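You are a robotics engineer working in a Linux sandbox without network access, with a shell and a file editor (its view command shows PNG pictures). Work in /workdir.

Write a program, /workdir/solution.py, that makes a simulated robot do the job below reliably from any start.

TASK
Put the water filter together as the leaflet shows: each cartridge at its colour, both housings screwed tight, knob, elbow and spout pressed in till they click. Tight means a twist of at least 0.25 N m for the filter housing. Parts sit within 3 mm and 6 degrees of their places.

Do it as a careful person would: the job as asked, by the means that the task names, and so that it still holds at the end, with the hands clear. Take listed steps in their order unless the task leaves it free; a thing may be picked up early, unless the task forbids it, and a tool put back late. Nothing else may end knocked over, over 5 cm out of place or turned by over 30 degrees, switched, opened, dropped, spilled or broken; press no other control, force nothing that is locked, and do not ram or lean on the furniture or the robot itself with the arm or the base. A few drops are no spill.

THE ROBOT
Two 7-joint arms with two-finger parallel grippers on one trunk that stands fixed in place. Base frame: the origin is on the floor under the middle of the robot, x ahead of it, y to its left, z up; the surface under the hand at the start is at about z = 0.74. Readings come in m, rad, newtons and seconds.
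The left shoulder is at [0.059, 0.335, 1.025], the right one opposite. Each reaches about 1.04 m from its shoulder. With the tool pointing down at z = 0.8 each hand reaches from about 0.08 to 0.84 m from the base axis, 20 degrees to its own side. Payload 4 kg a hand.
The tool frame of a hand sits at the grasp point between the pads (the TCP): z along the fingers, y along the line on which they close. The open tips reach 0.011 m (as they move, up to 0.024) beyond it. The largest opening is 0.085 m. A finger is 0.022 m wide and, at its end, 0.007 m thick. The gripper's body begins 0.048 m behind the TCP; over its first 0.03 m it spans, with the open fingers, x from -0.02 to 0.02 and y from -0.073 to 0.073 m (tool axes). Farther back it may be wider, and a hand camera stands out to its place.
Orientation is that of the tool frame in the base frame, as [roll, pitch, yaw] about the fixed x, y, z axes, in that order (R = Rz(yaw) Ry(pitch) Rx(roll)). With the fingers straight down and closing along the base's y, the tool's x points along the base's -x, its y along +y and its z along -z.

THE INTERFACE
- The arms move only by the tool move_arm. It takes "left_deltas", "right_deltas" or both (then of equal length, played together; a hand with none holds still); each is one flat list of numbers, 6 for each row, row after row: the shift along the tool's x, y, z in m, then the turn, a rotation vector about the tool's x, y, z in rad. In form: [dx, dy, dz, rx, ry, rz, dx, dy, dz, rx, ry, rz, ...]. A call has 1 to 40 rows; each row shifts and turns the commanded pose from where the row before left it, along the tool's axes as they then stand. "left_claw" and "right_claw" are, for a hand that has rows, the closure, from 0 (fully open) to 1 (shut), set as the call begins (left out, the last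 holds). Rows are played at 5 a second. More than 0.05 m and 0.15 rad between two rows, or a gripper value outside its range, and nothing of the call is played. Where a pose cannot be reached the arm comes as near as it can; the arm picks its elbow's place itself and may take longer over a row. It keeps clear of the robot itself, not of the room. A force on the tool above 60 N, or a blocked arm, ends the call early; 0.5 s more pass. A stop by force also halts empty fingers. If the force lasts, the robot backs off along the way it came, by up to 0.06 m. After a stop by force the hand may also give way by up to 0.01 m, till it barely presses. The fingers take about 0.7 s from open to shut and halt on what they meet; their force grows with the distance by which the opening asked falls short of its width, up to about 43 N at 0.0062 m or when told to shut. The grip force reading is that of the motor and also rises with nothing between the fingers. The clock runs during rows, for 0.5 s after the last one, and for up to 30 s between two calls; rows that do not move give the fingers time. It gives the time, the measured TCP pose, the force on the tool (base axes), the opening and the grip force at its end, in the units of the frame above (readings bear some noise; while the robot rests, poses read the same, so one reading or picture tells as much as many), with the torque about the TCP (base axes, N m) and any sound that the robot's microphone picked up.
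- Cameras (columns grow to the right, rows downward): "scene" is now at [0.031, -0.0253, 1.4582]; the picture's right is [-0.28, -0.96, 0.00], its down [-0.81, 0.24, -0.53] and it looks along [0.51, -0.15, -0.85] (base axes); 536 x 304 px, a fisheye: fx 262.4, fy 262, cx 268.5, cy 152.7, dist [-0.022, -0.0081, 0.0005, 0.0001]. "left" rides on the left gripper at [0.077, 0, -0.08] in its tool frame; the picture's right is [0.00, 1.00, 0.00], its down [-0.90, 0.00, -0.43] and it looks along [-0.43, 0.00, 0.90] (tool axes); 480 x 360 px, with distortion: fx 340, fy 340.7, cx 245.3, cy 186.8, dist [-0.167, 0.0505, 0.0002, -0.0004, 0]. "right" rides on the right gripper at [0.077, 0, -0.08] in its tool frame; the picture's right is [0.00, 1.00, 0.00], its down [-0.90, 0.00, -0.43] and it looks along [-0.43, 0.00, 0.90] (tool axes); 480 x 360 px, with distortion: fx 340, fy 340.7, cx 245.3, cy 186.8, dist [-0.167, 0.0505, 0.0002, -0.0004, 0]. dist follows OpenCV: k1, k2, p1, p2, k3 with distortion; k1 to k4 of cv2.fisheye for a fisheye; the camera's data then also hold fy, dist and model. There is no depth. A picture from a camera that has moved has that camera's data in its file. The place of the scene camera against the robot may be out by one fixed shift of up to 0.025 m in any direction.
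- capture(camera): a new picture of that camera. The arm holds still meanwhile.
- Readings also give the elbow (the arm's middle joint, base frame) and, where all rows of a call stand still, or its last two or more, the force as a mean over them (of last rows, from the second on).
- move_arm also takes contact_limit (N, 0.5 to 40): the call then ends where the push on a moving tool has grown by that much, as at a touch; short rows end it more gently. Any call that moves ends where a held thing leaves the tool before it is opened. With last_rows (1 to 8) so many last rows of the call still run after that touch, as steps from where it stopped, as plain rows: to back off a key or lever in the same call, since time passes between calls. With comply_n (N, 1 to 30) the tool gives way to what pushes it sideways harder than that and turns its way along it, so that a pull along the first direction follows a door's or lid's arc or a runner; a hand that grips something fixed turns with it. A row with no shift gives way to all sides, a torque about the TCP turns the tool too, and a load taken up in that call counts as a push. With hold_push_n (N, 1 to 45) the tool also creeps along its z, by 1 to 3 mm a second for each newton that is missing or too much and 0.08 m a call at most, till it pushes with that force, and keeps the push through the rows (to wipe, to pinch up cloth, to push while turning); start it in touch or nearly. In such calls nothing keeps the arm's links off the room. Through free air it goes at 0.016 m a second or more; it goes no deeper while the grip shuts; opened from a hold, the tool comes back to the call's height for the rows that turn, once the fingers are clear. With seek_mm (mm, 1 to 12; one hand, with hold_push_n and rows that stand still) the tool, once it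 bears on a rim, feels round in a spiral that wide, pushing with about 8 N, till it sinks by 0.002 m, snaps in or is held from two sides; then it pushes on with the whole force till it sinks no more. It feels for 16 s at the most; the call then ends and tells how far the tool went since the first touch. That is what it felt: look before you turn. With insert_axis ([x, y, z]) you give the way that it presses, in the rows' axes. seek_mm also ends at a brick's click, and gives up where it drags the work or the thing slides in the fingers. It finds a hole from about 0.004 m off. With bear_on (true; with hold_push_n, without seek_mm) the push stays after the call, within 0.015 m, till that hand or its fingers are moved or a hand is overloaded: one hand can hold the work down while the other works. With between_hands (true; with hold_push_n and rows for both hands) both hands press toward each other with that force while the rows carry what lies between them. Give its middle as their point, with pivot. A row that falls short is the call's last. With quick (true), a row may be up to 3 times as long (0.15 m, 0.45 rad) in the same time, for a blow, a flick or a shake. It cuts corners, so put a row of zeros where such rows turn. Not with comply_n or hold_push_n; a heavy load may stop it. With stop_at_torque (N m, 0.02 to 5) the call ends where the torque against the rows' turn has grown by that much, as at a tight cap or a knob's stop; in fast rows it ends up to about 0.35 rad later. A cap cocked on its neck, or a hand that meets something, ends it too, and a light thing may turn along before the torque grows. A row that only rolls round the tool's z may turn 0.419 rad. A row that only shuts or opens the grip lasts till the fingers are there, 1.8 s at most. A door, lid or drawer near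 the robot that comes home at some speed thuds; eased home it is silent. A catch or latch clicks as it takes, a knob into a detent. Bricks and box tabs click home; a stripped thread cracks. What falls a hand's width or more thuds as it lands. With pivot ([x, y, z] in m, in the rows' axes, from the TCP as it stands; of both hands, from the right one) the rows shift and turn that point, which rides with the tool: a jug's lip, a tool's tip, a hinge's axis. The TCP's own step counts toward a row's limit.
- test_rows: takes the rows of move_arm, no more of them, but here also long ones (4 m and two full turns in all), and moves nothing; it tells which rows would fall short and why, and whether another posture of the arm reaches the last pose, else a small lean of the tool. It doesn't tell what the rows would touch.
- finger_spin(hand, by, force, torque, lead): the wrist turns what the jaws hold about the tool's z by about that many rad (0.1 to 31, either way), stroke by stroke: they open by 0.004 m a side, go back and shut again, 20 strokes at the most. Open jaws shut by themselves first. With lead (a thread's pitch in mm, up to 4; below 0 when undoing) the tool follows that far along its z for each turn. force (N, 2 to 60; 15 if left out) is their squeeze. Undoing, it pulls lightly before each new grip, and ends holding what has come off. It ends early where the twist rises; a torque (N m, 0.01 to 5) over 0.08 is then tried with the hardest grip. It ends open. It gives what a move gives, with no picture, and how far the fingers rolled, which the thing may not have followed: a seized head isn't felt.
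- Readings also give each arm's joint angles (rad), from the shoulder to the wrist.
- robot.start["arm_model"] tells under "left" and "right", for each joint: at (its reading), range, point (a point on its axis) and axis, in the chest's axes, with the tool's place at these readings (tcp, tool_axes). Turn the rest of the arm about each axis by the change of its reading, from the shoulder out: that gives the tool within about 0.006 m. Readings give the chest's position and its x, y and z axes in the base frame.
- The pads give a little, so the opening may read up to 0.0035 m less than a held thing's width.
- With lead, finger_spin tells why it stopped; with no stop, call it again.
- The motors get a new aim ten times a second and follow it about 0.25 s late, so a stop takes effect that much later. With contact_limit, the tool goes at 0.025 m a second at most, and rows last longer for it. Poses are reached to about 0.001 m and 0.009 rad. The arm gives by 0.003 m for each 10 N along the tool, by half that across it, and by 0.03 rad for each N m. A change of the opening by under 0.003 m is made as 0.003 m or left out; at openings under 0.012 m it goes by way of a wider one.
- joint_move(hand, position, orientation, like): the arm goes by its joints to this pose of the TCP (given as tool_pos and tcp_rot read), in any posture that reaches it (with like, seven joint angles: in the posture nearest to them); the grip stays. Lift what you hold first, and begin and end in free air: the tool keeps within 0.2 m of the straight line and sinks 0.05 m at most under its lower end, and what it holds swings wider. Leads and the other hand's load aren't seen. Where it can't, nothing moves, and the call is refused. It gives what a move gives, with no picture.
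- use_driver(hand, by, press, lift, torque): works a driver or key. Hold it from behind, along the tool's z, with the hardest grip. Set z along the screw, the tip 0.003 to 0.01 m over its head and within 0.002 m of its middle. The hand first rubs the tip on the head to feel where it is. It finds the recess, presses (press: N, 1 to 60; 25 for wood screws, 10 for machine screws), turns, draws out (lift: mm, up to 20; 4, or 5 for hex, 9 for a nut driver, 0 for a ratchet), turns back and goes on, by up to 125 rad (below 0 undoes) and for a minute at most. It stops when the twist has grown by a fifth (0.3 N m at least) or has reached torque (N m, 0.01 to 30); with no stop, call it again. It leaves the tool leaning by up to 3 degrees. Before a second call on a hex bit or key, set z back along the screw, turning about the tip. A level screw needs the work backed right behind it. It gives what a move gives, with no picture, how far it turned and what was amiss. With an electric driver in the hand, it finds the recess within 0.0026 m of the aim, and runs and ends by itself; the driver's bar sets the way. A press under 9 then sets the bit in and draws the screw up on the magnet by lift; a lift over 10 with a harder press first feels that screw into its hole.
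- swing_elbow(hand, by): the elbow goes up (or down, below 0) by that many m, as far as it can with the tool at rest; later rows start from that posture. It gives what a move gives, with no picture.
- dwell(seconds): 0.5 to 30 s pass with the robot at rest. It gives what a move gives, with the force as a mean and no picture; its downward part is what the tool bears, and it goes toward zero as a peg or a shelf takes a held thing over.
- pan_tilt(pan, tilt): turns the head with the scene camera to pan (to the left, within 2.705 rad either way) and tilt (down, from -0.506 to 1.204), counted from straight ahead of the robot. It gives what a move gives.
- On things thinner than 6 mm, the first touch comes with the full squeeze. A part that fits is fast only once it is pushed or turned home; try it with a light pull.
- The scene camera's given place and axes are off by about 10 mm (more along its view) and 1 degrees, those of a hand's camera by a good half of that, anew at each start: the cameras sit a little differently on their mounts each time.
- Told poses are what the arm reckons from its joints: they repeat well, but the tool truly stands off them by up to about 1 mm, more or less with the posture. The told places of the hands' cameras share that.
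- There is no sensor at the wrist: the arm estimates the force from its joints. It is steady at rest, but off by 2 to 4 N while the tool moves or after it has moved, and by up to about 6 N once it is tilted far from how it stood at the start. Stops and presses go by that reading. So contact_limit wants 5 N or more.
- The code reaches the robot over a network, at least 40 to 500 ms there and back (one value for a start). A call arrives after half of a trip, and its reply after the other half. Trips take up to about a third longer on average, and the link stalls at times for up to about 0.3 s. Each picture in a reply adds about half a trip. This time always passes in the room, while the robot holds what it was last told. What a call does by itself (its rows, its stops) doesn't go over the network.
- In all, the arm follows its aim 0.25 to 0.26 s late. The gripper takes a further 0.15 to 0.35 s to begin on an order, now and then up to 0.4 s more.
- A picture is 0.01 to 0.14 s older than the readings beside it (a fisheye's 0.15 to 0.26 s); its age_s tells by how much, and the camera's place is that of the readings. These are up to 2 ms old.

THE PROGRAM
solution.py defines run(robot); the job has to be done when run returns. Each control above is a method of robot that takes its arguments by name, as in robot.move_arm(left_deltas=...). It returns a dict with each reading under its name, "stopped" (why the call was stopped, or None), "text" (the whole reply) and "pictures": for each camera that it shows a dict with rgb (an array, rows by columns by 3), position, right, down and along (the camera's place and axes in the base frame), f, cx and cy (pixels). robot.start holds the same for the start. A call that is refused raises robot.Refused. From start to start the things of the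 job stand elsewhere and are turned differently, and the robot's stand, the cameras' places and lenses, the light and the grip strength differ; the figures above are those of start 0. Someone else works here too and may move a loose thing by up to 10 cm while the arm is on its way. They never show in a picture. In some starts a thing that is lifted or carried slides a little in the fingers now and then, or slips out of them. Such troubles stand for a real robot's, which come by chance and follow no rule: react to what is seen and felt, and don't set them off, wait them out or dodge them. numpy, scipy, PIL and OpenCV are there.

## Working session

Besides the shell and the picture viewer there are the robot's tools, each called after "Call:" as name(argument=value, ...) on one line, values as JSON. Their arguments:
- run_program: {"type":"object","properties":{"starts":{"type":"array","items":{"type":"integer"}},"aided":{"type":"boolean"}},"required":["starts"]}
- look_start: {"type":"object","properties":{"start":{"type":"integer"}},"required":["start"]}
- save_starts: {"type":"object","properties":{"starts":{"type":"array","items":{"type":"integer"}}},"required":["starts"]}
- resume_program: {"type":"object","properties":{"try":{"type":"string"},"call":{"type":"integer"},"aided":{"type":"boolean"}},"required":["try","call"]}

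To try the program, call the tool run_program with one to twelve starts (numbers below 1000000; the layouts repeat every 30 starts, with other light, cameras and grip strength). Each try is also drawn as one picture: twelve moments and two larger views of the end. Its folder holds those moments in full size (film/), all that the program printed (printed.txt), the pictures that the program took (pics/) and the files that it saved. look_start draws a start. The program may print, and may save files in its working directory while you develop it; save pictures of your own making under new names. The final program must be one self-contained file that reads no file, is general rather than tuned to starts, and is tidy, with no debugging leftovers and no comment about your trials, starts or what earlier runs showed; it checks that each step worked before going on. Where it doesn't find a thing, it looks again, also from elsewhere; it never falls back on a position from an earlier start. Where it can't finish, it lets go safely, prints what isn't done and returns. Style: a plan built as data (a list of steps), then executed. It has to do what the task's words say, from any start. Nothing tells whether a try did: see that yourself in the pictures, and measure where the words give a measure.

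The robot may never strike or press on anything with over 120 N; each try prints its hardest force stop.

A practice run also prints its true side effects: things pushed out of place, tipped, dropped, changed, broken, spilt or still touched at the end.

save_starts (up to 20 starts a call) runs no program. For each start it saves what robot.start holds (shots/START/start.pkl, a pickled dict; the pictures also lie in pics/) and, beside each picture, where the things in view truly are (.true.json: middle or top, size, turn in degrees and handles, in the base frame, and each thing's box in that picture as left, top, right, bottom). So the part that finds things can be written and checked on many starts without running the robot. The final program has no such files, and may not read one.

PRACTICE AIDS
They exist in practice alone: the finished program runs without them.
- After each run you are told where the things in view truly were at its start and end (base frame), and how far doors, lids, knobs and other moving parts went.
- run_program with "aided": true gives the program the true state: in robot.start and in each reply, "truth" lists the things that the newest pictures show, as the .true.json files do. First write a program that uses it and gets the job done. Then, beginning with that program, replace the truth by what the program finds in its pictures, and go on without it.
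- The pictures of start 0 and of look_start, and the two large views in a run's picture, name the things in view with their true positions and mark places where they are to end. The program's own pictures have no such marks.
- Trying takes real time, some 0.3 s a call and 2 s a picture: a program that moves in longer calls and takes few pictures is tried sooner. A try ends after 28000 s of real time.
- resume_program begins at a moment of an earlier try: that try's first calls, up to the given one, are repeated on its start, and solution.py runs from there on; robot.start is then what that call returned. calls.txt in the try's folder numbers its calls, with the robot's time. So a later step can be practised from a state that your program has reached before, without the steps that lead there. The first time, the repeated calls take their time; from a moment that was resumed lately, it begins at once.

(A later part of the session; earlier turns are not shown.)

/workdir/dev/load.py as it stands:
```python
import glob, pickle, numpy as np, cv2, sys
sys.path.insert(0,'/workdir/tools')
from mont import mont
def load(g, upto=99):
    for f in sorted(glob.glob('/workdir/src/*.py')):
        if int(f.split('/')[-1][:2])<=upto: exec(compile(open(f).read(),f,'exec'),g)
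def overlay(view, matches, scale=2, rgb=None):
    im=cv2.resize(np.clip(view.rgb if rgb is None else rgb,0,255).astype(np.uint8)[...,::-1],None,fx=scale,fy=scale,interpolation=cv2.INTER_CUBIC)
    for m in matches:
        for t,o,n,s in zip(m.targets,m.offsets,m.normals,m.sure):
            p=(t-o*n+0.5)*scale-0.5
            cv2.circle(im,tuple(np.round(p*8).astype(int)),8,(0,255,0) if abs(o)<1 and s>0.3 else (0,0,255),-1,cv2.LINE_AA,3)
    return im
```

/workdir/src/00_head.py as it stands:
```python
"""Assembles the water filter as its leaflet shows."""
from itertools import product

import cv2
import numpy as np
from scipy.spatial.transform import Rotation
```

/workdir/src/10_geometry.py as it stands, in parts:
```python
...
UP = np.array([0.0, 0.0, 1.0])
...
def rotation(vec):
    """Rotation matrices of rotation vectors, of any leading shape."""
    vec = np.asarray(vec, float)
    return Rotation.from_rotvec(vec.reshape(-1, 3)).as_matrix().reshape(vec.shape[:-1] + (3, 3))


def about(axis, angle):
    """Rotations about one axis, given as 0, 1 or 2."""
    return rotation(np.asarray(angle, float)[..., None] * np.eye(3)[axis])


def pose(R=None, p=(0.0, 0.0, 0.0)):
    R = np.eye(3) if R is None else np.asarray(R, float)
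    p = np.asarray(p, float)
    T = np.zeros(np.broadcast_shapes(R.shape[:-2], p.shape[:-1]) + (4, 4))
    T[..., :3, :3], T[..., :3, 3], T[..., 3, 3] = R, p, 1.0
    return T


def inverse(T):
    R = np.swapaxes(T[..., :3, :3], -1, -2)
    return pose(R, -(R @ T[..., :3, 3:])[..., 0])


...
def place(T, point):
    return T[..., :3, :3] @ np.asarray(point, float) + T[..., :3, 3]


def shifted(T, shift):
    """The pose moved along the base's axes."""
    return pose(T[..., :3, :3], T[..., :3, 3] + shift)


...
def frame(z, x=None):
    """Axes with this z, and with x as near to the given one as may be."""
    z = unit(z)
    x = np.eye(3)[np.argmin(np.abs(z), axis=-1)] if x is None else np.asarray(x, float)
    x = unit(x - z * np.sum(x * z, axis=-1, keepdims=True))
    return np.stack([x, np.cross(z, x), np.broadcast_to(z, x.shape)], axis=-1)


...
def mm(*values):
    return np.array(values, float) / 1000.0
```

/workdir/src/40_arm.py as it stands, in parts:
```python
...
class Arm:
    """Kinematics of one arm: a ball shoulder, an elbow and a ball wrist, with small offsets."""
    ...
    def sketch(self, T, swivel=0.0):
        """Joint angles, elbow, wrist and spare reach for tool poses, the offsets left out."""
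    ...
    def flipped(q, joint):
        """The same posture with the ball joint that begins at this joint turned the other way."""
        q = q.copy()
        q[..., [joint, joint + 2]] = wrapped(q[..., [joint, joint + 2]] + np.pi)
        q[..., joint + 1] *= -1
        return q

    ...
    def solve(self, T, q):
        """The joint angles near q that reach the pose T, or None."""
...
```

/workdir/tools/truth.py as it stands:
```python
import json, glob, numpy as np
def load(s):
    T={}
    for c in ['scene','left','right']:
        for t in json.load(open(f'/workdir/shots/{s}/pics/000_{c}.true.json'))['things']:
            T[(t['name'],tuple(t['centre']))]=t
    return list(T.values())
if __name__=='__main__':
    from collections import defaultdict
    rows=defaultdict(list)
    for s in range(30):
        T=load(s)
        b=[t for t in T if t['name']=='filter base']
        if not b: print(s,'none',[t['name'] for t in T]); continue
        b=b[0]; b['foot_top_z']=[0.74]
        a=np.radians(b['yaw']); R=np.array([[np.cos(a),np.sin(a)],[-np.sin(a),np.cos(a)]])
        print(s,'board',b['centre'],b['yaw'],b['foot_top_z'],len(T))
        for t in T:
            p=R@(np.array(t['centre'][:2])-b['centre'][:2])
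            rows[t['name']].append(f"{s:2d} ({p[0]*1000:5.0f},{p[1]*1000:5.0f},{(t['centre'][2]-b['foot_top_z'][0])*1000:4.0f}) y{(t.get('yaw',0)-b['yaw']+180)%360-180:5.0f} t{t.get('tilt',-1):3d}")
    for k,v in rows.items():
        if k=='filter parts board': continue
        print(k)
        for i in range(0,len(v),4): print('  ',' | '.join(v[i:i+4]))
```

View /workdir/start0/pics/000_scene.png

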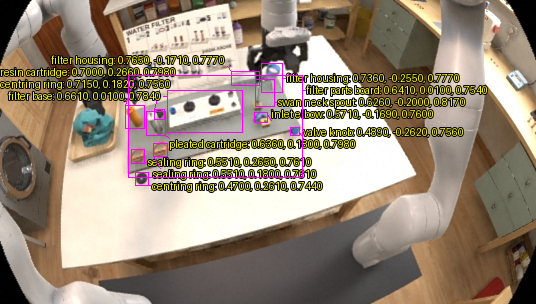

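```bash
cd /workdir; python3 tools/truth.py | cut -c1-170 | head -130
```

```text
0 board [0.661, 0.01, 0.784] -90.0 [0.74] 13
1 board [0.639, -0.06, 0.784] 90.0 [0.74] 15
2 board [0.639, -0.11, 0.784] 90.0 [0.74] 16
3 board [0.639, -0.06, 0.784] 90.0 [0.74] 16
4 board [0.639, -0.06, 0.784] 90.0 [0.74] 15
5 board [0.639, -0.06, 0.784] 90.0 [0.74] 16
6 board [0.639, 0.09, 0.784] 90.0 [0.74] 16
7 board [0.639, 0.04, 0.784] 90.0 [0.74] 16
8 none ['sealing ring', 'pleated cartridge', 'centring ring', 'sealing ring', 'resin cartridge', 'centring ring', 'filter housing', 'filter housing', 'swan neck spout', '
9 board [0.639, -0.01, 0.784] 90.0 [0.74] 16
10 board [0.639, -0.06, 0.784] 90.0 [0.74] 16
11 board [0.639, -0.01, 0.784] 90.0 [0.74] 14
12 board [0.639, 0.09, 0.784] 90.0 [0.74] 15
13 board [0.639, -0.06, 0.784] 90.0 [0.74] 16
14 board [0.639, -0.01, 0.784] 90.0 [0.74] 16
15 board [0.639, -0.01, 0.784] 90.0 [0.74] 15
16 board [0.639, 0.09, 0.784] 90.0 [0.74] 16
17 board [0.639, -0.01, 0.784] 90.0 [0.74] 16
18 board [0.639, -0.01, 0.784] 90.0 [0.74] 15
19 board [0.639, -0.01, 0.784] 90.0 [0.74] 15
20 board [0.639, -0.11, 0.784] 90.0 [0.74] 15
21 board [0.639, -0.01, 0.784] 90.0 [0.74] 16
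22 board [0.639, 0.04, 0.784] 90.0 [0.74] 16
23 board [0.711, -0.04, 0.784] -90.0 [0.74] 13
24 board [0.639, -0.06, 0.784] 90.0 [0.74] 16
25 board [0.639, -0.11, 0.784] 90.0 [0.74] 15
26 board [0.639, -0.01, 0.784] 90.0 [0.74] 16
27 none ['sealing ring', 'pleated cartridge', 'centring ring', 'sealing ring', 'resin cartridge', 'centring ring', 'filter housing', 'filter housing', 'swan neck spout', 
28 board [0.661, 0.01, 0.784] -90.0 [0.74] 14
29 board [0.639, -0.01, 0.784] 90.0 [0.74] 16
sealing ring
    0 ( -255, -110,  21) y    0 t  0 |  0 ( -170, -110,  21) y    0 t  0 |  1 ( -255, -110,  21) y    0 t  0 |  1 ( -170, -110,  21) y    0 t  0
    2 ( -255, -110,  21) y    0 t  0 |  2 ( -170, -110,  21) y    0 t  0 |  3 ( -255, -110,  21) y    0 t  0 |  3 ( -170, -110,  21) y    0 t  0
    4 ( -255, -110,  21) y    0 t  0 |  4 ( -170, -110,  21) y    0 t  0 |  5 ( -255, -110,  21) y    0 t  0 |  5 ( -170, -110,  21) y    0 t  0
    6 ( -255, -110,  21) y    0 t  0 |  6 ( -170, -110,  21) y    0 t  0 |  7 ( -255, -110,  21) y    0 t  0 |  7 ( -170, -110,  21) y    0 t  0
    9 ( -255, -110,  21) y    0 t  0 |  9 ( -170, -110,  21) y    0 t  0 | 10 ( -255, -110,  21) y    0 t  0 | 10 ( -170, -110,  21) y    0 t  0
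   11 ( -255, -110,  21) y    0 t  0 | 11 ( -170, -110,  21) y    0 t  0 | 12 ( -255, -110,  21) y    0 t  0 | 12 ( -170, -110,  21) y    0 t  0
   13 ( -255, -110,  21) y    0 t  0 | 13 ( -170, -110,  21) y    0 t  0 | 14 ( -255, -110,  21) y    0 t  0 | 14 ( -170, -110,  21) y    0 t  0
   15 ( -255, -110,  21) y    0 t  0 | 15 ( -170, -110,  21) y    0 t  0 | 16 ( -255, -110,  21) y    0 t  0 | 16 ( -170, -110,  21) y    0 t  0
   17 ( -255, -110,  21) y    0 t  0 | 17 ( -170, -110,  21) y    0 t  0 | 18 ( -255, -110,  21) y    0 t  0 | 18 ( -170, -110,  21) y    0 t  0
   19 ( -255, -110,  21) y    0 t  0 | 19 ( -170, -110,  21) y    0 t  0 | 20 ( -255, -110,  21) y    0 t  0 | 20 ( -170, -110,  21) y    0 t  0
   21 ( -255, -110,  21) y    0 t  0 | 21 ( -170, -110,  21) y    0 t  0 | 22 ( -255, -110,  21) y    0 t  0 | 22 ( -170, -110,  21) y    0 t  0
   23 ( -255, -110,  21) y    0 t  0 | 23 ( -170, -110,  21) y    0 t  0 | 24 ( -255, -110,  21) y    0 t  0 | 24 ( -170, -110,  21) y    0 t  0
   25 ( -255, -110,  21) y    0 t  0 | 25 ( -170, -110,  21) y    0 t  0 | 26 ( -255, -110,  21) y    0 t  0 | 26 ( -170, -110,  21) y    0 t  0
   28 ( -255, -110,  21) y    0 t  0 | 28 ( -170, -110,  21) y    0 t  0 | 29 ( -255, -110,  21) y    0 t  0 | 29 ( -170, -110,  21) y    0 t  0
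pleated cartridge
    0 ( -170,  -25,  58) y    0 t  0 |  1 ( -191,  -46,  58) y -125 t  0 |  2 ( -233,   18,  58) y    3 t  0 |  3 ( -197,   -1,  58) y  -88 t  0
    4 ( -168,   -7,  58) y   93 t  0 |  5 ( -197,   20,  58) y    9 t  0 |  6 ( -170,  -25,  58) y    0 t  0 |  7 ( -217,  -34,  58) y   29 t  0
    9 ( -198,  -34,  58) y   31 t  0 | 10 ( -228,   25,  58) y  -91 t  0 | 11 ( -217,  -48,  58) y  -56 t  0 | 12 ( -221,   -4,  58) y  -46 t  0
   13 ( -189,  -35,  58) y  119 t  0 | 14 ( -198,  -11,  58) y -155 t  0 | 15 ( -203,  -33,  58) y -178 t  0 | 16 ( -207,  -37,  58) y   -9 t  0
   17 ( -187,   47,  58) y  -37 t  0 | 18 ( -208,   29,  58) y  148 t  0 | 19 ( -212,   33,  58) y  -85 t  0 | 20 ( -170,  -25,  58) y    0 t  0
   21 ( -170,  -25,  58) y    0 t  0 | 22 ( -170,  -25,  58) y    0 t  0 | 23 ( -170,  -25,  58) y    0 t  0 | 24 ( -196,   -0,  58) y   70 t  0
   25 ( -170,  -25,  58) y    0 t  0 | 26 ( -181,    8,  58) y   15 t  0 | 28 ( -179,  -44,  58) y  100 t  0 | 29 ( -170,  -25,  58) y    0 t  0
centring ring
    0 ( -172,   54,  16) y  -55 t  0 |  0 ( -251, -191,   4) y -110 t  0 |  1 (  -46,   87,  16) y  -12 t  0 |  1 ( -226, -185,   4) y  -90 t  0
    2 ( -245,  102,  16) y  -33 t  0 |  2 ( -100, -112,  16) y -112 t  0 |  3 ( -204,  106,  16) y -115 t  0 |  3 ( -131, -228,   4) y    9 t  0
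    4 ( -276,  137,  10) y    0 t 19 |  4 ( -101,  102,  16) y  -71 t  0 |  5 ( -232,  104,  16) y  104 t  0 |  5 (   33, -103,  16) y -150 t  0
    6 ( -307,  140,   4) y  -67 t  0 |  6 ( -285, -205,   4) y  136 t  0 |  7 ( -208, -196,   4) y  -64 t  0 |  7 (  -32, -112,  16) y -140 t  0
    9 ( -297,  141,   4) y  141 t  0 |  9 (  -68, -131,  16) y   53 t  0 | 10 ( -274,   91,  16) y   -6 t  0 | 10 ( -259,  163,   4) y    1 t  0
   11 (  -85, -159,  16) y  -52 t  0 | 11 ( -274,  113,  16) y  100 t  0 | 12 ( -299,  100,  16) y   21 t  0 | 12 (  -16, -127,  16) y -163 t  0
   13 ( -332, -183,   4) y   13 t  0 | 13 ( -238,   82,  16) y -167 t  0 | 14 ( -291,   77,  16) y   96 t  0 | 14 (   60, -162,  15) y  -46 t 36
   15 ( -185,   25,  16) y  -84 t  0 | 15 ( -139, -233,   4) y   42 t  0 | 16 ( -280,  154,   4) y  136 t  0 | 16 ( -161,   99,  16) y  -62 t  0
   17 ( -295,   72,  16) y   83 t  0 | 17 (   38, -111,  16) y -117 t  0 | 18 ( -108, -144,  16) y -180 t  0 | 18 ( -303,   77,  15) y  161 t 33
   19 ( -335, -180,   4) y   19 t  0 | 19 (  -90, -224,   4) y   63 t  0 | 20 ( -303,  -20,  15) y -174 t 33 | 20 (   41,   94,  16) y  -79 t  0
   21 ( -270,   85,  16) y  -71 t  0 | 21 ( -193,   35,  16) y   84 t  0 | 22 ( -183,   44,  16) y   79 t  0 | 22 (  -46,  -92,  16) y -176 t  0
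   23 ( -154, -222,   4) y   30 t  0 | 23 ( -245,  105,  16) y   84 t  0 | 24 ( -281,  112,  16) y  175 t  0 | 24 ( -284,    5,  16) y  104 t  0
   25 ( -275,   30,  16) y -169 t  0 | 25 (  -53, -140,  16) y  117 t  0 | 26 ( -273,  144,   4) y   39 t  0 | 26 (  -99, -151,  16) y  138 t  0
   28 ( -289,   62,  16) y   84 t  0 | 28 (   42, -127,  16) y  -88 t  0 | 29 ( -303,   42,  15) y  137 t 35 | 29 (  -88,   98,  16) y  163 t  0
resin cartridge
    0 ( -256,   39,  58) y  -93 t  0 |  1 ( -337,   49,  43) y   74 t 66 |  2 ( -296,  -23,  58) y    4 t  0 |  3 ( -337,  -41,  41) y   75 t 61
    4 ( -242,   -2,  58) y    2 t  0 |  5 ( -258,   -2,  58) y   72 t  0 |  6 ( -223,  -50,  58) y  -10 t  0 |  7 ( -291,   -8,  58) y -177 t  0
    9 ( -261,    2,  58) y  -21 t  0 | 10 ( -298,   -4,  58) y  -74 t  0 | 11 ( -243,   50,  58) y   38 t  0 | 12 ( -336,   32,  41) y  -79 t 59
   13 ( -243,   23,  58) y -162 t  0 | 14 ( -291,   -0,  58) y -125 t  0 | 15 ( -270,  -50,  58) y  170 t  0 | 16 ( -264,  -52,  58) y -167 t  0
   17 ( -283,   -9,  58) y   43 t  0 | 18 ( -283,  -42,  58) y   40 t  0 | 19 ( -268,   26,  58) y  111 t  0 | 20 ( -223,  -17,  58) y  -25 t  0
   21 ( -288,  -43,  58) y    0 t  0 | 22 ( -337,  -24,  41) y -139 t 55 | 23 ( -336,   28,  41) y -116 t 60 | 24 ( -271,  -50,  58) y   90 t  0
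   25 ( -337,  -34,  42) y  -21 t 65 | 26 ( -280,   46,  58) y  -22 t  0 | 28 ( -214,   33,  58) y  141 t  0 | 29 ( -294,  -25,  58) y -107 t  0
filter housing
    0 (  181,  104,  37) y -100 t 91 |  0 (  265,   75,  37) y  -33 t 91 |  1 (  175,   65,  68) y    0 t  0 |  1 (  282,  136,  33) y  126 t 99
    2 (  188,   36,  37) y  113 t 91 |  2 (  266,  129,  35) y   22 t 81 |  3 (  175,   65,  68) y    0 t  0 |  3 (  260,   65,  68) y    0 t  0
    4 (  188,   43,  37) y   -5 t 91 |  4 (  286,   77,  36) y  -47 t 90 |  5 (  175,   65,  68) y    0 t  0 |  5 (  289,  153,  32) y  -45 t 84
    6 (  175,   65,  68) y    0 t  0 |  6 (  256,  100,  37) y   82 t 91 |  7 (  174,   34,  37) y  -30 t 91 |  7 (  264,  234,  26) y  -71 t 91
    9 (  175,   74,  37) y  173 t 91 |  9 (  294,   56,  37) y   -7 t 91 | 10 (  175,   65,  68) y    0 t  0 | 10 (  287,   97,  36) y  106 t 92
   11 (  175,   65,  68) y    0 t  0 | 11 (  275,  177,  26) y  -98 t 91 | 12 (  178,   47,  37) y -175 t 91 | 12 (  255,  113,  37) y  -93 t 91
   13 (  175,   65,  68) y    0 t  0 | 13 (  250,  107,  36) y  -35 t 90 | 14 (  185,   71,  37) y   59 t 91 | 14 (  290,   94,  36) y   71 t 93
   15 (  175,   65,  68) y    0 t  0 | 15 (  290,   53,  36) y   91 t 93 | 16 (  175,   65,  68) y    0 t  0 | 16 (  266,  150,  29) y  113 t 95
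   17 (  175,   65,  68) y    0 t  0 | 17 (  284,  147,  33) y   17 t 83 | 18 (  175,   65,  68) y    0 t  0 | 18 (  260,   65,  68) y    0 t  0
   19 (  175,   65,  68) y    0 t  0 | 19 (  244,  163,  27) y  114 t 89 | 20 (  175,   65,  68) y    0 t  0 | 20 (  259,   91,  37) y -105 t 91
   21 (  175,   98,  38) y  166 t 90 | 21 (  256,   42,  37) y -125 t 91 | 22 (  175,   65,  68) y    0 t  0 | 22 (  260,   97,  37) y  -45 t 91
   23 (  175,   65,  68) y    0 t  0 | 23 (  263,   48,  37) y   99 t 92 | 24 (  175,   65,  68) y    0 t  0 | 24 (  359,  259,  26) y -115 t 91
   25 (  186,   79,  37) y  150 t 91 | 25 (  290,   82,  37) y  136 t 93 | 26 (  175,   65,  68) y    0 t  0 | 26 (  248,  182,  25) y  146 t 91
   28 (  175,   65,  68) y    0 t  0 | 28 (  258,  101,  37) y -142 t 92 | 29 (  236,   28,  37) y   19 t 91 | 29 (  253,  142,  29) y  -79 t 87
swan neck spout
    0 (  210,  -35,  77) y    0 t  4 |  1 (  210,  -35,  77) y    0 t  4 |  2 (  210,  -35,  77) y    0 t  4 |  3 (  210,  -35,  77) y    0 t  4
    4 (  210,  -35,  77) y    0 t  4 |  5 (  210,  -35,  77) y    0 t  4 |  6 (  210,  -35,  77) y    0 t  4 |  7 (  210,  -35,  77) y    0 t  4
    9 (  210,  -35,  77) y    0 t  4 | 10 (  210,  -35,  77) y    0 t  4 | 11 (  210,  -35,  77) y    0 t  4 | 12 (  210,  -35,  77) y    0 t  4
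   13 (  210,  -35,  77) y    0 t  4 | 14 (  210,  -35,  77) y    0 t  4 | 15 (  210,  -35,  77) y    0 t  4 | 16 (  210,  -35,  77) y    0 t  4
   17 (  210,  -35,  77) y    0 t  4 | 18 (  210,  -35,  77) y    0 t  4 | 19 (  210,  -35,  77) y    0 t  4 | 20 (  210,  -35,  77) y    0 t  4
   21 (  210,  -35,  77) y    0 t  4 | 22 (  210,  -35,  77) y    0 t  4 | 23 (  210,  -35,  77) y    0 t  4 | 24 (  210,  -35,  77) y    0 t  4
   25 (  210,  -35,  77) y    0 t  4 | 26 (  210,  -35,  77) y    0 t  4 | 28 (  210,  -35,  77) y    0 t  4 | 29 (  210,  -35,  77) y    0 t  4
inlet elbow
    0 (  179,  -90,  20) y  129 t 91 |  1 (  196, -170,  14) y  108 t 83 |  2 (  173, -162,  17) y   29 t104 |  3 (  220, -152,  15) y   -8 t 91
    4 (  182, -115,  36) y    0 t  0 |  5 (  180,  -78,  20) y  150 t 91 |  6 (  168,  -82,  20) y  -91 t 91 |  7 (  181, -131,  20) y  -81 t 91
    9 (  220,  -86,  20) y   65 t 91 | 10 (  194,  -83,  20) y   90 t 91 | 11 (  160, -117,  20) y -172 t 91 | 12 (  216, -168,  12) y -133 t 69
   13 (  175, -186,   8) y   37 t 91 | 14 (  182, -115,  36) y    0 t  0 | 15 (  222, -192,   8) y -179 t 91 | 16 (  214, -152,  20) y -127 t 91
   17 (  221, -150,  20) y -151 t 91 | 18 (  210, -177,  12) y -111 t 91 | 19 (  199,  -74,  20) y  -14 t 91 | 20 (  220,  -89,  20) y -138 t 91
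   21 (  192, -102,  36) y   93 t  6 | 22 (  221, -155,  20) y -116 t 91 | 23 (  184, -176,  12) y   27 t108 | 24 (  164,  -79,  20) y   60 t 91
   25 (  181,  -77,  20) y   -8 t 91 | 26 (  182, -115,  36) y    0 t  0 | 28 (  237, -135,  20) y  120 t 91 | 29 (  223,  -92,  20) y -140 t 91
valve knob
    0 (  272, -172,  16) y   48 t 36 |  2 (  258, -137,  22) y  -87 t  0 |  3 (  281, -124,  22) y  116 t  0 |  4 (  217, -184,  10) y    7 t  0
    5 (  265, -136,  22) y -121 t  0 |  6 (  275, -184,  10) y  -89 t  0 |  7 (  263, -145,  22) y  179 t  0 |  9 (  287, -137,  22) y -152 t  0
   10 (  242,  -91,  22) y  -38 t  0 | 11 (  226, -146,  22) y -121 t  0 | 12 (  240, -100,  22) y  -31 t  0 | 13 (  274,  -84,  22) y  -32 t  0
   14 (  252,  -79,  22) y  -78 t  0 | 15 (  287,  -95,  22) y   31 t  0 | 16 (  270, -137,  22) y  -77 t  0 | 17 (  287, -139,  22) y  -15 t  0
   19 (  243, -136,  22) y  -77 t  0 | 20 (  278, -139,  22) y   29 t  0 | 21 (  237, -178,  10) y   17 t  0 | 22 (  286,  -80,  22) y   -5 t  0
   23 (  275, -148,  22) y  123 t  0 | 24 (  228, -141,  22) y   80 t  0 | 25 (  274,  -74,  22) y -157 t  0 | 26 (  244, -129,  22) y   27 t  0
   28 (  285, -179,  10) y  124 t  0 | 29 (  253, -150,  22) y  176 t  0
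filter base
    0 (    0,    0,  44) y    0 t  0 |  1 (    0,    0,  44) y    0 t  0 |  2 (    0,    0,  44) y    0 t  0 |  3 (    0,    0,  44) y    0 t  0
    4 (    0,    0,  44) y    0 t  0 |  5 (    0,    0,  44) y    0 t  0 |  6 (    0,    0,  44) y    0 t  0 |  7 (    0,    0,  44) y    0 t  0
    9 (    0,    0,  44) y    0 t  0 | 10 (    0,    0,  44) y    0 t  0 | 11 (    0,    0,  44) y    0 t  0 | 12 (    0,    0,  44) y    0 t  0
   13 (    0,    0,  44) y    0 t  0 | 14 (    0,    0,  44) y    0 t  0 | 15 (    0,    0,  44) y    0 t  0 | 16 (    0,    0,  44) y    0 t  0
   17 (    0,    0,  44) y    0 t  0 | 18 (    0,    0,  44) y    0 t  0 | 19 (    0,    0,  44) y    0 t  0 | 20 (    0,    0,  44) y    0 t  0
   21 (    0,    0,  44) y    0 t  0 | 22 (    0,    0,  44) y    0 t  0 | 23 (    0,    0,  44) y    0 t  0 | 24 (    0,    0,  44) y    0 t  0
   25 (    0,    0,  44) y    0 t  0 | 26 (    0,    0,  44) y    0 t  0 | 28 (    0,    0,  44) y    0 t  0 | 29 (    0,    0,  44) y    0 t  0
water filter leaflet
    1 (   -0,  245, 133) y    0 t  0 |  2 (   -0,  245, 133) y    0 t  0 |  3 (   -0,  245, 133) y    0 t  0 |  4 (    9,  256, 133) y    0 t  0
    5 (   -7,  243, 133) y   -1 t  0 |  6 (  -17,  250, 133) y    0 t  0 |  7 (   -4,  241, 133) y    1 t  0 |  9 (   -8,  259, 133) y    0 t  0
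   10 (   -2,  238, 133) y    0 t  0 | 11 (   -3,  253, 133) y    0 t  0 | 12 (    3,  259, 133) y    0 t  0 | 13 (   -0,  245, 133) y    0 t  0
   14 (   -4,  244, 133) y    0 t  0 | 15 (  -15,  249, 133) y   -1 t  0 | 16 (   -0,  245, 133) y    0 t  0 | 17 (   -0,  245, 133) y    0 t  0
   18 (  -16,  241, 133) y    2 t  0 | 19 (   -9,  247, 133) y    2 t  0 | 20 (  -23,  249, 133) y   -1 t  0 | 21 (   -0,  245, 133) y    0 t  0
   22 (  -12,  246, 133) y    2 t  0 | 24 (   -0,  245, 133) y    0 t  0 | 25 (  -23,  250, 133) y   -1 t  0 | 26 (   -5,  259, 133) y    0 t  0
```

```bash
cd /workdir; cat dev/geo.py | head -70; ls runs/005_start3/pics | head -50; ls v
```

```text
from load import *
load(globals(),50)
P0=dict(top=44,bx=45,by=12,br=21,bh=56,sr=5,sh=75,px=105,py=12,pr=11,ph=60,ox=105,oy=20,orr=11,oh=60,vx=105,vy=-28,vr=9,vh=50,tr=3.5,th=62,
 lx=45,ly=-34,lw=26,lh=9,Bw=300,By0=-160,By1=120,Bh=12,kx=190,ky=-115,kw=13,kh=28,jx=185,jy=-35,barw=28,bart=6,barh=19,RR=23.7,Rt=4,
 fx=11,fin=0,fout=7,ftip=11,flen=37.5,fr=5)
def station(P):
    globals().update(P)
    s=block((-125,-50,12),(125,50,top),WHITE,0)+block((lx-lw,ly-lh,top),(lx+lw,ly+lh,top+.2),ORANGE)
    for x in (-bx,bx): s+=post(x,by,top,bh,br,DARK)+post(x,by,bh,sh,sr,DARK,edges=LIMBS)
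    s+=post(-px,py,top,ph,pr,BLUE)+post(ox,oy,top,oh,orr,STEEL)+post(vx,vy,top,vh,vr,STEEL)+post(vx,vy,vh,th,tr,STEEL,edges=LIMBS)
    s+=block((-Bw,By0,0),(Bw,By1,Bh-.4),WOOD,0)+block((-Bw,By0,Bh-.4),(Bw,By1,Bh),MAT)
    for x,y in((kx,ky),(jx,jy)): s+=block((x-kw,y-kw,Bh),(x+kw,y+kw,kh),WOOD)
    for x in (-255,-170):
        s+=block((x-barw,-110-bart,Bh),(x+barw,-110+bart,barh),WOOD)+bend((x,-110,21),(1,0,0),(0,1,0),RR,np.arange(24)*np.pi/12,Rt,RED)
    return Solids(s)
def tip(w): return np.sqrt(57.5**2-(37-(85.4-w)/2)**2)-44
def fingers(P,w):
    s=[]; t=P['ftip']+tip(w)
    for g in (-1,1):
        a,b,r=g*(w/2+P['fin']),g*(w/2+P['fout']),P['fr']
        s+=block((-P['fx'],a,t-P['flen']),(P['fx'],b,t-r),BLACK)+block((r-P['fx'],a,t-2*r),(P['fx']-r,b,t),BLACK)
        for e in (-1,1): s+=rod((e*(P['fx']-r),a,t-r),(e*(P['fx']-r),b,t-r),r,BLACK)
        s+=block((-8,g*(w/2+7),t-40),(8,g*(w/2+15),t-6),BLACK,0)+block((-20,g*(w/2+2),t-70),(20,g*(w/2+35),t-37),BLACK,0)
    return Solids(s)
MOUNT=pose(np.column_stack([[0,1,0],unit([-0.9026,0,-0.4306]),unit([-0.4306,0,0.9026])]),[0.077,0,-0.08])
groups=[]
for st,o,yaw in ((0,(0.661,0.01),-90),(3,(0.639,-0.06),90),(28,(0.661,0.01),-90)):
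    sh_=pickle.load(open(f'/workdir/runs/005_start{st}/shots.pkl','rb'))
    for h in ('left','right'):
        cam=None; vs=[]
        for c,r in sh_:
            if c!=h: continue
            pic=r['pictures'][h]; cam=cam or Camera(pic); v=View(cam,pic); v.tool=v.told@inverse(MOUNT); v.w=r['state'][h+'_gripper_width']*1000
            v.hands=fingers(P0,v.w).at(v.tool); vs.append(v)
        groups.append(dict(st=st,h=h,cam=cam,views=vs,S=pose(about(2,np.radians(yaw)),[*o,0.74]),x=np.zeros(10)))
def moved(m,A,B):
    k=m.solid; loc=np.einsum('nij,nj->ni',inverse(A.T[k]),np.c_[m.points,np.ones(len(k))])[:,:3]
    r=np.where(A.box[k,None],B.size[k]/np.maximum(A.size[k],1e-9),np.c_[B.size[k,0]/A.size[k,0],B.size[k,0]/A.size[k,0],B.size[k,2]/A.size[k,2]])
    return np.einsum('nij,nj->ni',B.T[k],np.c_[loc*r,np.ones(len(k))])[:,:3]
def Sof(g,x): return nudged(g['S'],[x[6],x[7],x[8],0,0,x[9]])
if __name__=='__main__':
  P=dict(P0); keys=list(P); dp=np.zeros(len(keys))
  for it,(reach,free) in enumerate([(14,0),(12,0),(9,0),(7,0),(7,1),(6,1),(5,1),(4,1),(3,1),(3,1),(2,1),(2,1)]):
    A=station(P); ms=[]
    for gi,g in enumerate(groups):
        g['cam'].correction=nudged(np.eye(4),g['x'][:6])
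        for v in g['views']:
            F=fingers(P,v.w); v.hands=F.at(v.tool)
            ms.append((gi,Match(v,A,Sof(g,g['x']),[],reach),None))
            hh=v.hands; v.hands=[]; m=Match(v,F,v.tool,[],reach*1.5); v.hands=hh; m.weights*=0.3*(m.points[:,2]>-0.015); ms.append((gi,m,F))
    n=10*len(groups)
    cache={}
    def res(x):
        key=x[n:].tobytes()
        if key not in cache:
            Q={k:P0[k]+1000*d for k,d in zip(keys,x[n:])}; B=station(Q)
            cache[key]=[moved(m,A,B) if F is None else moved(m,F,fingers(Q,m.view.w)) for gi,m,F in ms]
        out=[]
        for (gi,m,F),pts in zip(ms,cache[key]):
            xx=x[10*gi:10*gi+10]; k2=(key,id(m),xx.tobytes())
            if k2 not in cache:
                C=nudged(m.view.told,xx[:6]); T=Sof(groups[gi],xx) if F is None else m.view.tool
                cache[k2]=np.sum((m.view.camera.project(apply(inverse(C)@T,pts))-m.targets)*m.normals,axis=1)
            out.append(cache[k2])
        return np.concatenate(out)
    x=np.r_[np.concatenate([g['x'] for g in groups]),dp]
    sp=np.r_[np.tile([.006]*3+[.01]*3+[.001]*3+[.002],len(groups)),[0.003 if free and k not in ('top','bx','by') else 1e-7 for k in keys]]
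    W=np.concatenate([m.weights for _,m,_ in ms])
    x=least_squares(res,W,x,sp,reach*0.5)
    for gi,g in enumerate(groups): g['x']=x[10*gi:10*gi+10]
000_left.json
000_left.png
000_right.json
000_right.png
000_scene.json
000_scene.png
005_scene.json
005_scene.png
007_left.json
007_left.png
009_left.json
009_left.png
012_left.json
012_left.png
014_left.json
014_left.png
018_left.json
018_left.png
027_left.json
027_left.png
031_left.json
031_left.png
041_left.json
041_left.png
045_left.json
045_left.png
048_left.json
048_left.png
052_right.json
052_right.png
054_right.json
054_right.png
057_right.json
057_right.png
059_right.json
059_right.png
063_right.json
063_right.png
066_right.json
066_right.png
070_right.json
070_right.png
076_right.json
076_right.png
080_right.json
080_right.png
089_right.json
089_right.png
092_right.json
092_right.png
a.png
b.png
c.png
d.png
```

```bash
cd /workdir; cat > dev/plib.py <<'EOF'

import os, pickle, time
START=int(os.getcwd().split('start')[-1]); VAR=START//30
LOG=open('log.txt','w')
def log(*a):
    print(*a,file=LOG,flush=True)
def tipz(w): return (11.2+np.sqrt(57.5**2-(37-(85.4-w*1000)/2)**2)-44)/1000
class P:
    def __init__(s,robot):
        s.r=robot; s.last=robot.start; s.cmd={h:s.meas(h) for h in('left','right')}
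        ch=pose(np.array(robot.start['chest axes']).T,robot.start['chest position'])
        s.arm={h:Arm(robot.start['arm_model'][h],ch) for h in('left','right')}; s.n=0; s.S=np.eye(4)
    def meas(s,h): return pose(Rotation.from_euler('xyz',s.last[h+'_tcp_rot']).as_matrix(),s.last[h+'_tool_pos'])
    def call(s,name,h,note='',**k):
        s.n+=1
        r=getattr(s.r,name)(**k); s.last=r
        M=s.meas(h); p=(inverse(s.S)@M)[:3,3]*1000
        extra=[l for l in r['text'].split('\n') if not l.startswith(('left_','right_','t:','chest','head','truth'))]
        log(f"[{s.n}] t={r['t']:.1f} {name} {note}",{a:b for a,b in k.items() if 'deltas' not in a and a not in('position','orientation','like')},'p_s',np.round(p,1),'F',r[h+'_wrist_force'],'M',r[h+'_ft_torque'],'w',r[h+'_gripper_width'],'g',r[h+'_gripper_force'],'stop',r['stopped'],'|',' '.join(extra)[:400], {a:b for a,b in r.items() if a not in s.r.start})
        if r['stopped'] or name!='move_arm' or 'hold_push_n' in k: s.cmd[h]=M
        return r
    def rows(s,h,T,step=0.04,turn=0.14):
        A=s.cmd[h]; rv=Rotation.from_matrix(A[:3,:3].T@T[:3,:3]).as_rotvec(); d=T[:3,3]-A[:3,3]
        n=max(1,int(np.ceil(max(np.linalg.norm(d)/step,np.linalg.norm(rv)/turn))))
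        return [float(v) for i in range(n) for v in np.r_[(A[:3,:3]@rotation(rv*i/n)).T@d/n,rv/n]]
    def go(s,h,T,step=0.03,still=0,w=None,note='',**k):
        if w is not None: k[h+'_claw']=float(np.clip(1-w/0.0852,0,1))
        rows=s.rows(h,T,step)+[0.]*6*still; s.cmd[h]=T
        return s.call('move_arm',h,note,**{h+'_deltas':rows},**k)
    def grip(s,h,w,n=1): return s.go(h,s.cmd[h],w=w,still=n-1,note='grip')
    def up(s,h,d,**k): return s.go(h,shifted(s.cmd[h],d*UP),**k)
    def push(s,h,n,rows=8,**k): return s.call('move_arm',h,'push',**{h+'_deltas':[0.]*6*rows},hold_push_n=n,**k)
    def jm(s,h,T):
        a=s.arm[h]; q0=np.array(s.last[h+'_joint angles']); q=a.sketch(T)[0]
        c=[x for x in (a.solve(T,q),a.solve(T,a.flipped(q,4))) if x is not None]
        k=dict(like=[float(v) for v in min(c,key=lambda x:np.abs(x-q0).max())]) if c else {}
        s.call('joint_move',h,hand=h,position=[float(v) for v in T[:3,3]],orientation=[float(v) for v in Rotation.from_matrix(T[:3,:3]).as_euler('xyz')],**k)
    def shot(s,h,names=()):
        s.n+=1; r=s.r.capture(camera=h)
        for t in r.get('truth',[]):
            if any(n in t['name'] for n in names): log(f'[{s.n}]    truth',t['name'],np.round(place(inverse(s.S),t['centre'])*1000,1),'yaw',t.get('yaw'),'tilt',t.get('tilt'),t['size'],t['foot_top_z'])
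        return r
    def st(s,x,y,z,yaw,tilt=0,az=0):
        "tool pose; position in station frame (mm); yaw in base (deg): 0 = camera towards the robot"
        R=frame([0,0,-1],[-np.cos(np.radians(yaw)),-np.sin(np.radians(yaw)),0])
        a=np.radians(az); R=rotation(np.radians(tilt)*np.array([np.sin(a),-np.cos(a),0]))@R
        return pose(R,place(s.S,mm(x,y,z)))
EOF
cat > dev/p1.py <<'EOF'
def run(robot):
    p=P(robot); p.S=pose(about(2,-np.pi/2),[0.661,0.01,0.74]); L,R='left','right'
    p.go(R,shifted(p.cmd[R],[-0.05,-0.15,0.05]))
    W=[.050,.048,.044,.0][VAR%4]
    for (rx,bx) in ((-170,-45),(-255,45)):
        wall=(VAR%4==3)
        y0=-110+(23.55 if wall else 0); tz=tipz(.004 if wall else .05)*1000
        p.jm(L,p.st(rx,y0,130,90)); p.grip(L,.022 if wall else .064)
        p.go(L,p.st(rx,y0,17+tz,90),step=.02,still=1); p.shot(L,['sealing'])
        p.grip(L,W,5); p.shot(L,['sealing'])
        p.up(L,.11); p.shot(L,['sealing'])
        y1=12+(23.55 if wall else 0)
        p.go(L,p.st(bx,y1,100+tz,90)); p.go(L,p.st(bx,y1,60+tz,90),still=1); p.shot(L,['sealing'])
        p.go(L,p.st(bx,y1,42+tz,90),step=.004,contact_limit=8); p.shot(L,['sealing'])
        p.grip(L,.012 if wall else .060,4); p.shot(L,['sealing'])
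        p.up(L,.06); p.shot(L,['sealing'])
        W=[.049,.046,.040,.0][VAR%4]
    for (x,y,bx,off) in ((-179,-44,-45,0),(-214,33,45,[0,1,2,3][VAR%4])):
        p.up(L,.05)
        p.go(L,p.st(x,y,170,90),w=.06); p.go(L,p.st(x,y,12+80,90),step=.02)
        p.grip(L,0,5); p.shot(L,['cartridge']); p.up(L,.11)
        p.go(L,p.st(bx+off,12,205,90)); p.go(L,p.st(bx+off,12,80+80,90),still=1); p.shot(L,['cartridge'])
        p.go(L,p.st(bx+off,12,50+80,90),step=.004,contact_limit=8); p.shot(L,['cartridge'])
        p.push(L,15); p.shot(L,['cartridge','base'])
        p.grip(L,.05,4); p.up(L,.05); p.shot(L,['cartridge','base'])
    tz=tipz(.042)*1000
    p.go(L,p.st(42,-127,190,90),w=.06); p.go(L,p.st(42,-127,14+tz,90),step=.02)
    p.grip(L,0,5); p.shot(L,['centring']); p.up(L,.155); off=[0,1,2,3][VAR%4]
    p.go(L,p.st(45+off,12,158+tz,90),still=1); p.shot(L,['centring'])
    p.go(L,p.st(45+off,12,132+tz,90),step=.004,contact_limit=8); p.shot(L,['centring'])
    p.push(L,10); p.grip(L,.055,4); p.up(L,.03); p.shot(L,['centring','cartridge'])
    p.go(L,p.st(-230,-120,250,90))
    p.jm(R,p.st(175,65,200,-80)); p.go(R,p.st(175,65,12+72,-80),step=.02)
    p.grip(R,0,5); p.shot(R,['housing']); p.up(R,.142)
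    p.go(R,p.st(45,12,226,-80),still=1); p.shot(R,['housing'])
    p.go(R,p.st(45,12,40+72,-80),step=.005,contact_limit=8); p.shot(R,['housing','centring'])
    p.push(R,8); p.shot(R,['housing','base'])
    for i in range(3):
        p.call('finger_spin',R,hand=R,by=[12,12,12,12][VAR%4],force=20,torque=0.5,lead=[2,3,4,2][VAR%4]); p.shot(R,['housing','base'])
    p.grip(R,.085,4); p.up(R,.07); p.shot(R,['housing','base'])
EOF
cat src/00_head.py src/10_geometry.py src/40_arm.py dev/plib.py dev/p1.py > solution.py; python3 -c "import ast;ast.parse(open('solution.py').read())"
```

```text
(no output)
```

Call:
run_program(starts=[28,58,88,118], aided=true)

```text
start 28: the program ran to its end; ended at 189 s after 101 calls; force stops 0; side effects: filter housing0 on the floor; picture: runs/008_start28/film.png
truly, at the start (base frame, m): sealing ring middle [0.551, 0.265, 0.761], turned -90.0 degrees; pleated cartridge middle [0.617, 0.189, 0.798], turned 10.0 degrees; centring ring middle [0.723, 0.299, 0.756], turned -6.0 degrees; sealing ring middle [0.551, 0.18, 0.761], turned -90.0 degrees; resin cartridge middle [0.694, 0.224, 0.798], turned 51.0 degrees; centring ring middle [0.534, -0.032, 0.756], turned -178.0 degrees; filter housing middle [0.726, -0.165, 0.808], turned -90.0 degrees; filter housing middle [0.762, -0.248, 0.777], turned 128.0 degrees; swan neck spout middle [0.626, -0.2, 0.817], turned -90.0 degrees; inlet elbow middle [0.526, -0.227, 0.76], turned 30.0 degrees; valve knob middle [0.482, -0.275, 0.75], turned 34.0 degrees; filter base middle [0.661, 0.01, 0.784], turned -90.0 degrees; filter parts board middle [0.641, 0.01, 0.754], turned -90.0 degrees; teal t-shirt middle [0.756, 0.478, 0.776], its own corners (two of the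 hem, then the upper outer ends) [[0.761, 0.399, 0.745], [0.753, 0.471, 0.745], [0.855, 0.528, 0.745], [0.68, 0.424, 0.745]], the middle of its top edge [0.779, 0.562, 0.749], 21% lying open
truly, at the end (base frame, m): pleated cartridge middle [0.673, 0.056, 0.844], turned -9.0 degrees; sealing ring middle [0.551, 0.18, 0.761], turned -90.0 degrees; resin cartridge middle [0.688, -0.068, 0.805], turned -95.0 degrees; centring ring middle [0.571, -0.067, 0.756], turned 89.0 degrees; filter housing middle [0.33, -0.231, 0.056], turned 170.0 degrees; filter housing middle [0.763, -0.248, 0.777], turned 128.0 degrees; swan neck spout middle [0.628, -0.202, 0.816], turned -84.0 degrees; inlet elbow middle [0.526, -0.227, 0.76], turned 30.0 degrees; valve knob middle [0.482, -0.275, 0.75], turned 34.0 degrees; filter base middle [0.661, 0.01, 0.784], turned -90.0 degrees; filter parts board middle [0.641, 0.01, 0.754], turned -90.0 degrees; water filter leaflet middle [0.904, 0.032, 0.873], turned -90.0 degrees; teal t-shirt middle [0.756, 0.478, 0.776], its own corners (two of the hem, then the upper outer ends) [[0.761, 0.399, 0.745], [0.753, 0.471, 0.745], [0.855, 0.528, 0.745], [0.68, 0.424, 0.745]], the middle of its top edge [0.779, 0.562, 0.749], 21% lying open; ironing tray middle [0.766, 0.475, 0.755], turned 0.0 degrees

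start 58: the program ran to its end; ended at 160 s after 101 calls; force stops 0; side effects: filter housing0 on the floor; picture: runs/008_start58/film.png
truly, at the start (base frame, m): sealing ring middle [0.551, 0.265, 0.761], turned -90.0 degrees; pleated cartridge middle [0.617, 0.189, 0.798], turned 10.0 degrees; centring ring middle [0.723, 0.299, 0.756], turned -6.0 degrees; sealing ring middle [0.551, 0.18, 0.761], turned -90.0 degrees; resin cartridge middle [0.694, 0.224, 0.798], turned 51.0 degrees; centring ring middle [0.534, -0.032, 0.756], turned -178.0 degrees; filter housing middle [0.726, -0.165, 0.808], turned -90.0 degrees; filter housing middle [0.762, -0.249, 0.777], turned 128.0 degrees; swan neck spout middle [0.626, -0.2, 0.817], turned -90.0 degrees; inlet elbow middle [0.526, -0.227, 0.76], turned 30.0 degrees; valve knob middle [0.482, -0.275, 0.75], turned 34.0 degrees; filter base middle [0.661, 0.01, 0.784], turned -90.0 degrees; filter parts board middle [0.641, 0.01, 0.754], turned -90.0 degrees
truly, at the end (base frame, m): sealing ring middle [0.551, 0.264, 0.761], turned -91.0 degrees; pleated cartridge middle [0.673, 0.055, 0.844], turned -9.0 degrees; centring ring middle [0.723, 0.299, 0.756], turned -6.0 degrees; sealing ring middle [0.551, 0.18, 0.761], turned -90.0 degrees; resin cartridge middle [0.691, -0.068, 0.805], turned -96.0 degrees; centring ring middle [0.633, -0.064, 0.788], turned 96.0 degrees; filter housing middle [-0.485, -1.062, 0.026], turned 10.0 degrees; filter housing middle [0.763, -0.248, 0.777], turned 128.0 degrees; swan neck spout middle [0.628, -0.203, 0.816], turned -84.0 degrees; inlet elbow middle [0.526, -0.227, 0.76], turned 30.0 degrees; valve knob middle [0.482, -0.275, 0.75],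 turned 34.0 degrees; filter base middle [0.661, 0.01, 0.784], turned -90.0 degrees; filter parts board middle [0.641, 0.01, 0.754], turned -90.0 degrees; water filter leaflet middle [0.904, 0.032, 0.873], turned -90.0 degrees; teal t-shirt middle [0.757, 0.478, 0.776], its own corners (two of the hem, then the upper outer ends) [[0.761, 0.399, 0.745], [0.753, 0.471, 0.745], [0.855, 0.527, 0.745], [0.68, 0.423, 0.745]], the middle of its top edge [0.78, 0.562, 0.749], 21% lying open; ironing tray middle [0.766, 0.475, 0.755], turned 0.0 degrees

start 88: the program ran to its end; ended at 168 s after 101 calls; force stops 0; side effects: filter housing0 on the floor; filter ring1 on the floor; picture: runs/008_start88/film.png
truly, at the start (base frame, m): sealing ring middle [0.551, 0.265, 0.761], turned -90.0 degrees; pleated cartridge middle [0.617, 0.189, 0.798], turned 10.0 degrees; centring ring middle [0.723, 0.299, 0.756], turned -6.0 degrees; sealing ring middle [0.551, 0.18, 0.761], turned -90.0 degrees; resin cartridge middle [0.694, 0.224, 0.798], turned 51.0 degrees; centring ring middle [0.534, -0.032, 0.756], turned -178.0 degrees; filter housing middle [0.726, -0.165, 0.808], turned -90.0 degrees; filter housing middle [0.762, -0.248, 0.777], turned 128.0 degrees; swan neck spout middle [0.626, -0.2, 0.817], turned -90.0 degrees; inlet elbow middle [0.526, -0.227, 0.76], turned 30.0 degrees; valve knob middle [0.482, -0.275, 0.75], turned 34.0 degrees; filter base middle [0.661, 0.01, 0.784], turned -90.0 degrees; filter parts board middle [0.641, 0.01, 0.754], turned -90.0 degrees
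truly, at the end (base frame, m): sealing ring middle [0.553, 0.265, 0.761], turned -90.0 degrees; pleated cartridge middle [0.673, 0.056, 0.844], turned 20.0 degrees; centring ring middle [0.723, 0.299, 0.756], turned -6.0 degrees; sealing ring middle [0.551, 0.18, 0.761], turned -90.0 degrees; resin cartridge middle [0.703, -0.07, 0.803], turned -100.0 degrees; filter housing middle [0.325, -0.19, 0.025], turned 170.0 degrees; filter housing middle [0.763, -0.249, 0.777], turned 128.0 degrees; swan neck spout middle [0.627, -0.202, 0.816], turned -87.0 degrees; inlet elbow middle [0.526, -0.227, 0.76], turned 30.0 degrees; valve knob middle [0.482, -0.275, 0.75], turned 34.0 degrees; filter base middle [0.661, 0.01, 0.784], turned -90.0 degrees; filter parts board middle [0.641, 0.01, 0.754], turned -90.0 degrees; water filter leaflet middle [0.904, 0.032, 0.873], turned -90.0 degrees; teal t-shirt middle [0.756, 0.478, 0.776], its own corners (two of the hem, then the upper outer ends) [[0.761, 0.399, 0.745], [0.753, 0.471, 0.745], [0.855, 0.528, 0.745], [0.68, 0.424, 0.745]], the middle of its top edge [0.779, 0.562, 0.749], 21% lying open; ironing tray middle [0.766, 0.475, 0.755], turned 0.0 degrees

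start 118: the program ran to its end; ended at 188 s after 101 calls; force stops 1, the hardest at 88 N; side effects: filter housing0 on the floor; picture: runs/008_start118/film.png
truly, at the start (base frame, m): sealing ring middle [0.551, 0.265, 0.761], turned -90.0 degrees; pleated cartridge middle [0.617, 0.189, 0.798], turned 10.0 degrees; centring ring middle [0.723, 0.299, 0.756], turned -6.0 degrees; sealing ring middle [0.551, 0.18, 0.761], turned -90.0 degrees; resin cartridge middle [0.694, 0.224, 0.798], turned 51.0 degrees; centring ring middle [0.534, -0.032, 0.756], turned -178.0 degrees; filter housing middle [0.726, -0.165, 0.808], turned -90.0 degrees; filter housing middle [0.762, -0.248, 0.777], turned 128.0 degrees; swan neck spout middle [0.626, -0.2, 0.817], turned -90.0 degrees; inlet elbow middle [0.526, -0.227, 0.76], turned 30.0 degrees; valve knob middle [0.482, -0.275, 0.75], turned 34.0 degrees; filter base middle [0.661, 0.01, 0.784], turned -90.0 degrees; filter parts board middle [0.641, 0.01, 0.754], turned -90.0 degrees
truly, at the end (base frame, m): sealing ring middle [0.669, -0.023, 0.796], turned -107.0 degrees; pleated cartridge middle [0.673, 0.056, 0.844], turned -10.0 degrees; centring ring middle [0.723, 0.299, 0.756], turned -6.0 degrees; sealing ring middle [0.551, 0.18, 0.761], turned -90.0 degrees; resin cartridge middle [0.688, -0.067, 0.806], turned -96.0 degrees; centring ring middle [0.612, -0.07, 0.788], turned 88.0 degrees; filter housing middle [0.262, -0.133, 0.026], turned 6.0 degrees; filter housing middle [0.763, -0.248, 0.777], turned 128.0 degrees; swan neck spout middle [0.626, -0.202, 0.816], turned -93.0 degrees; inlet elbow middle [0.526, -0.227, 0.76], turned 30.0 degrees; valve knob middle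 [0.482, -0.275, 0.75], turned 34.0 degrees; filter base middle [0.661, 0.01, 0.784], turned -90.0 degrees; filter parts board middle [0.641, 0.01, 0.754], turned -90.0 degrees; water filter leaflet middle [0.904, 0.032, 0.873], turned -90.0 degrees; teal t-shirt middle [0.756, 0.478, 0.776], its own corners (two of the hem, then the upper outer ends) [[0.761, 0.399, 0.745], [0.753, 0.471, 0.745], [0.855, 0.528, 0.745], [0.68, 0.424, 0.745]], the middle of its top edge [0.779, 0.562, 0.749], 21% lying open; ironing tray middle [0.766, 0.475, 0.755], turned 0.0 degrees
```

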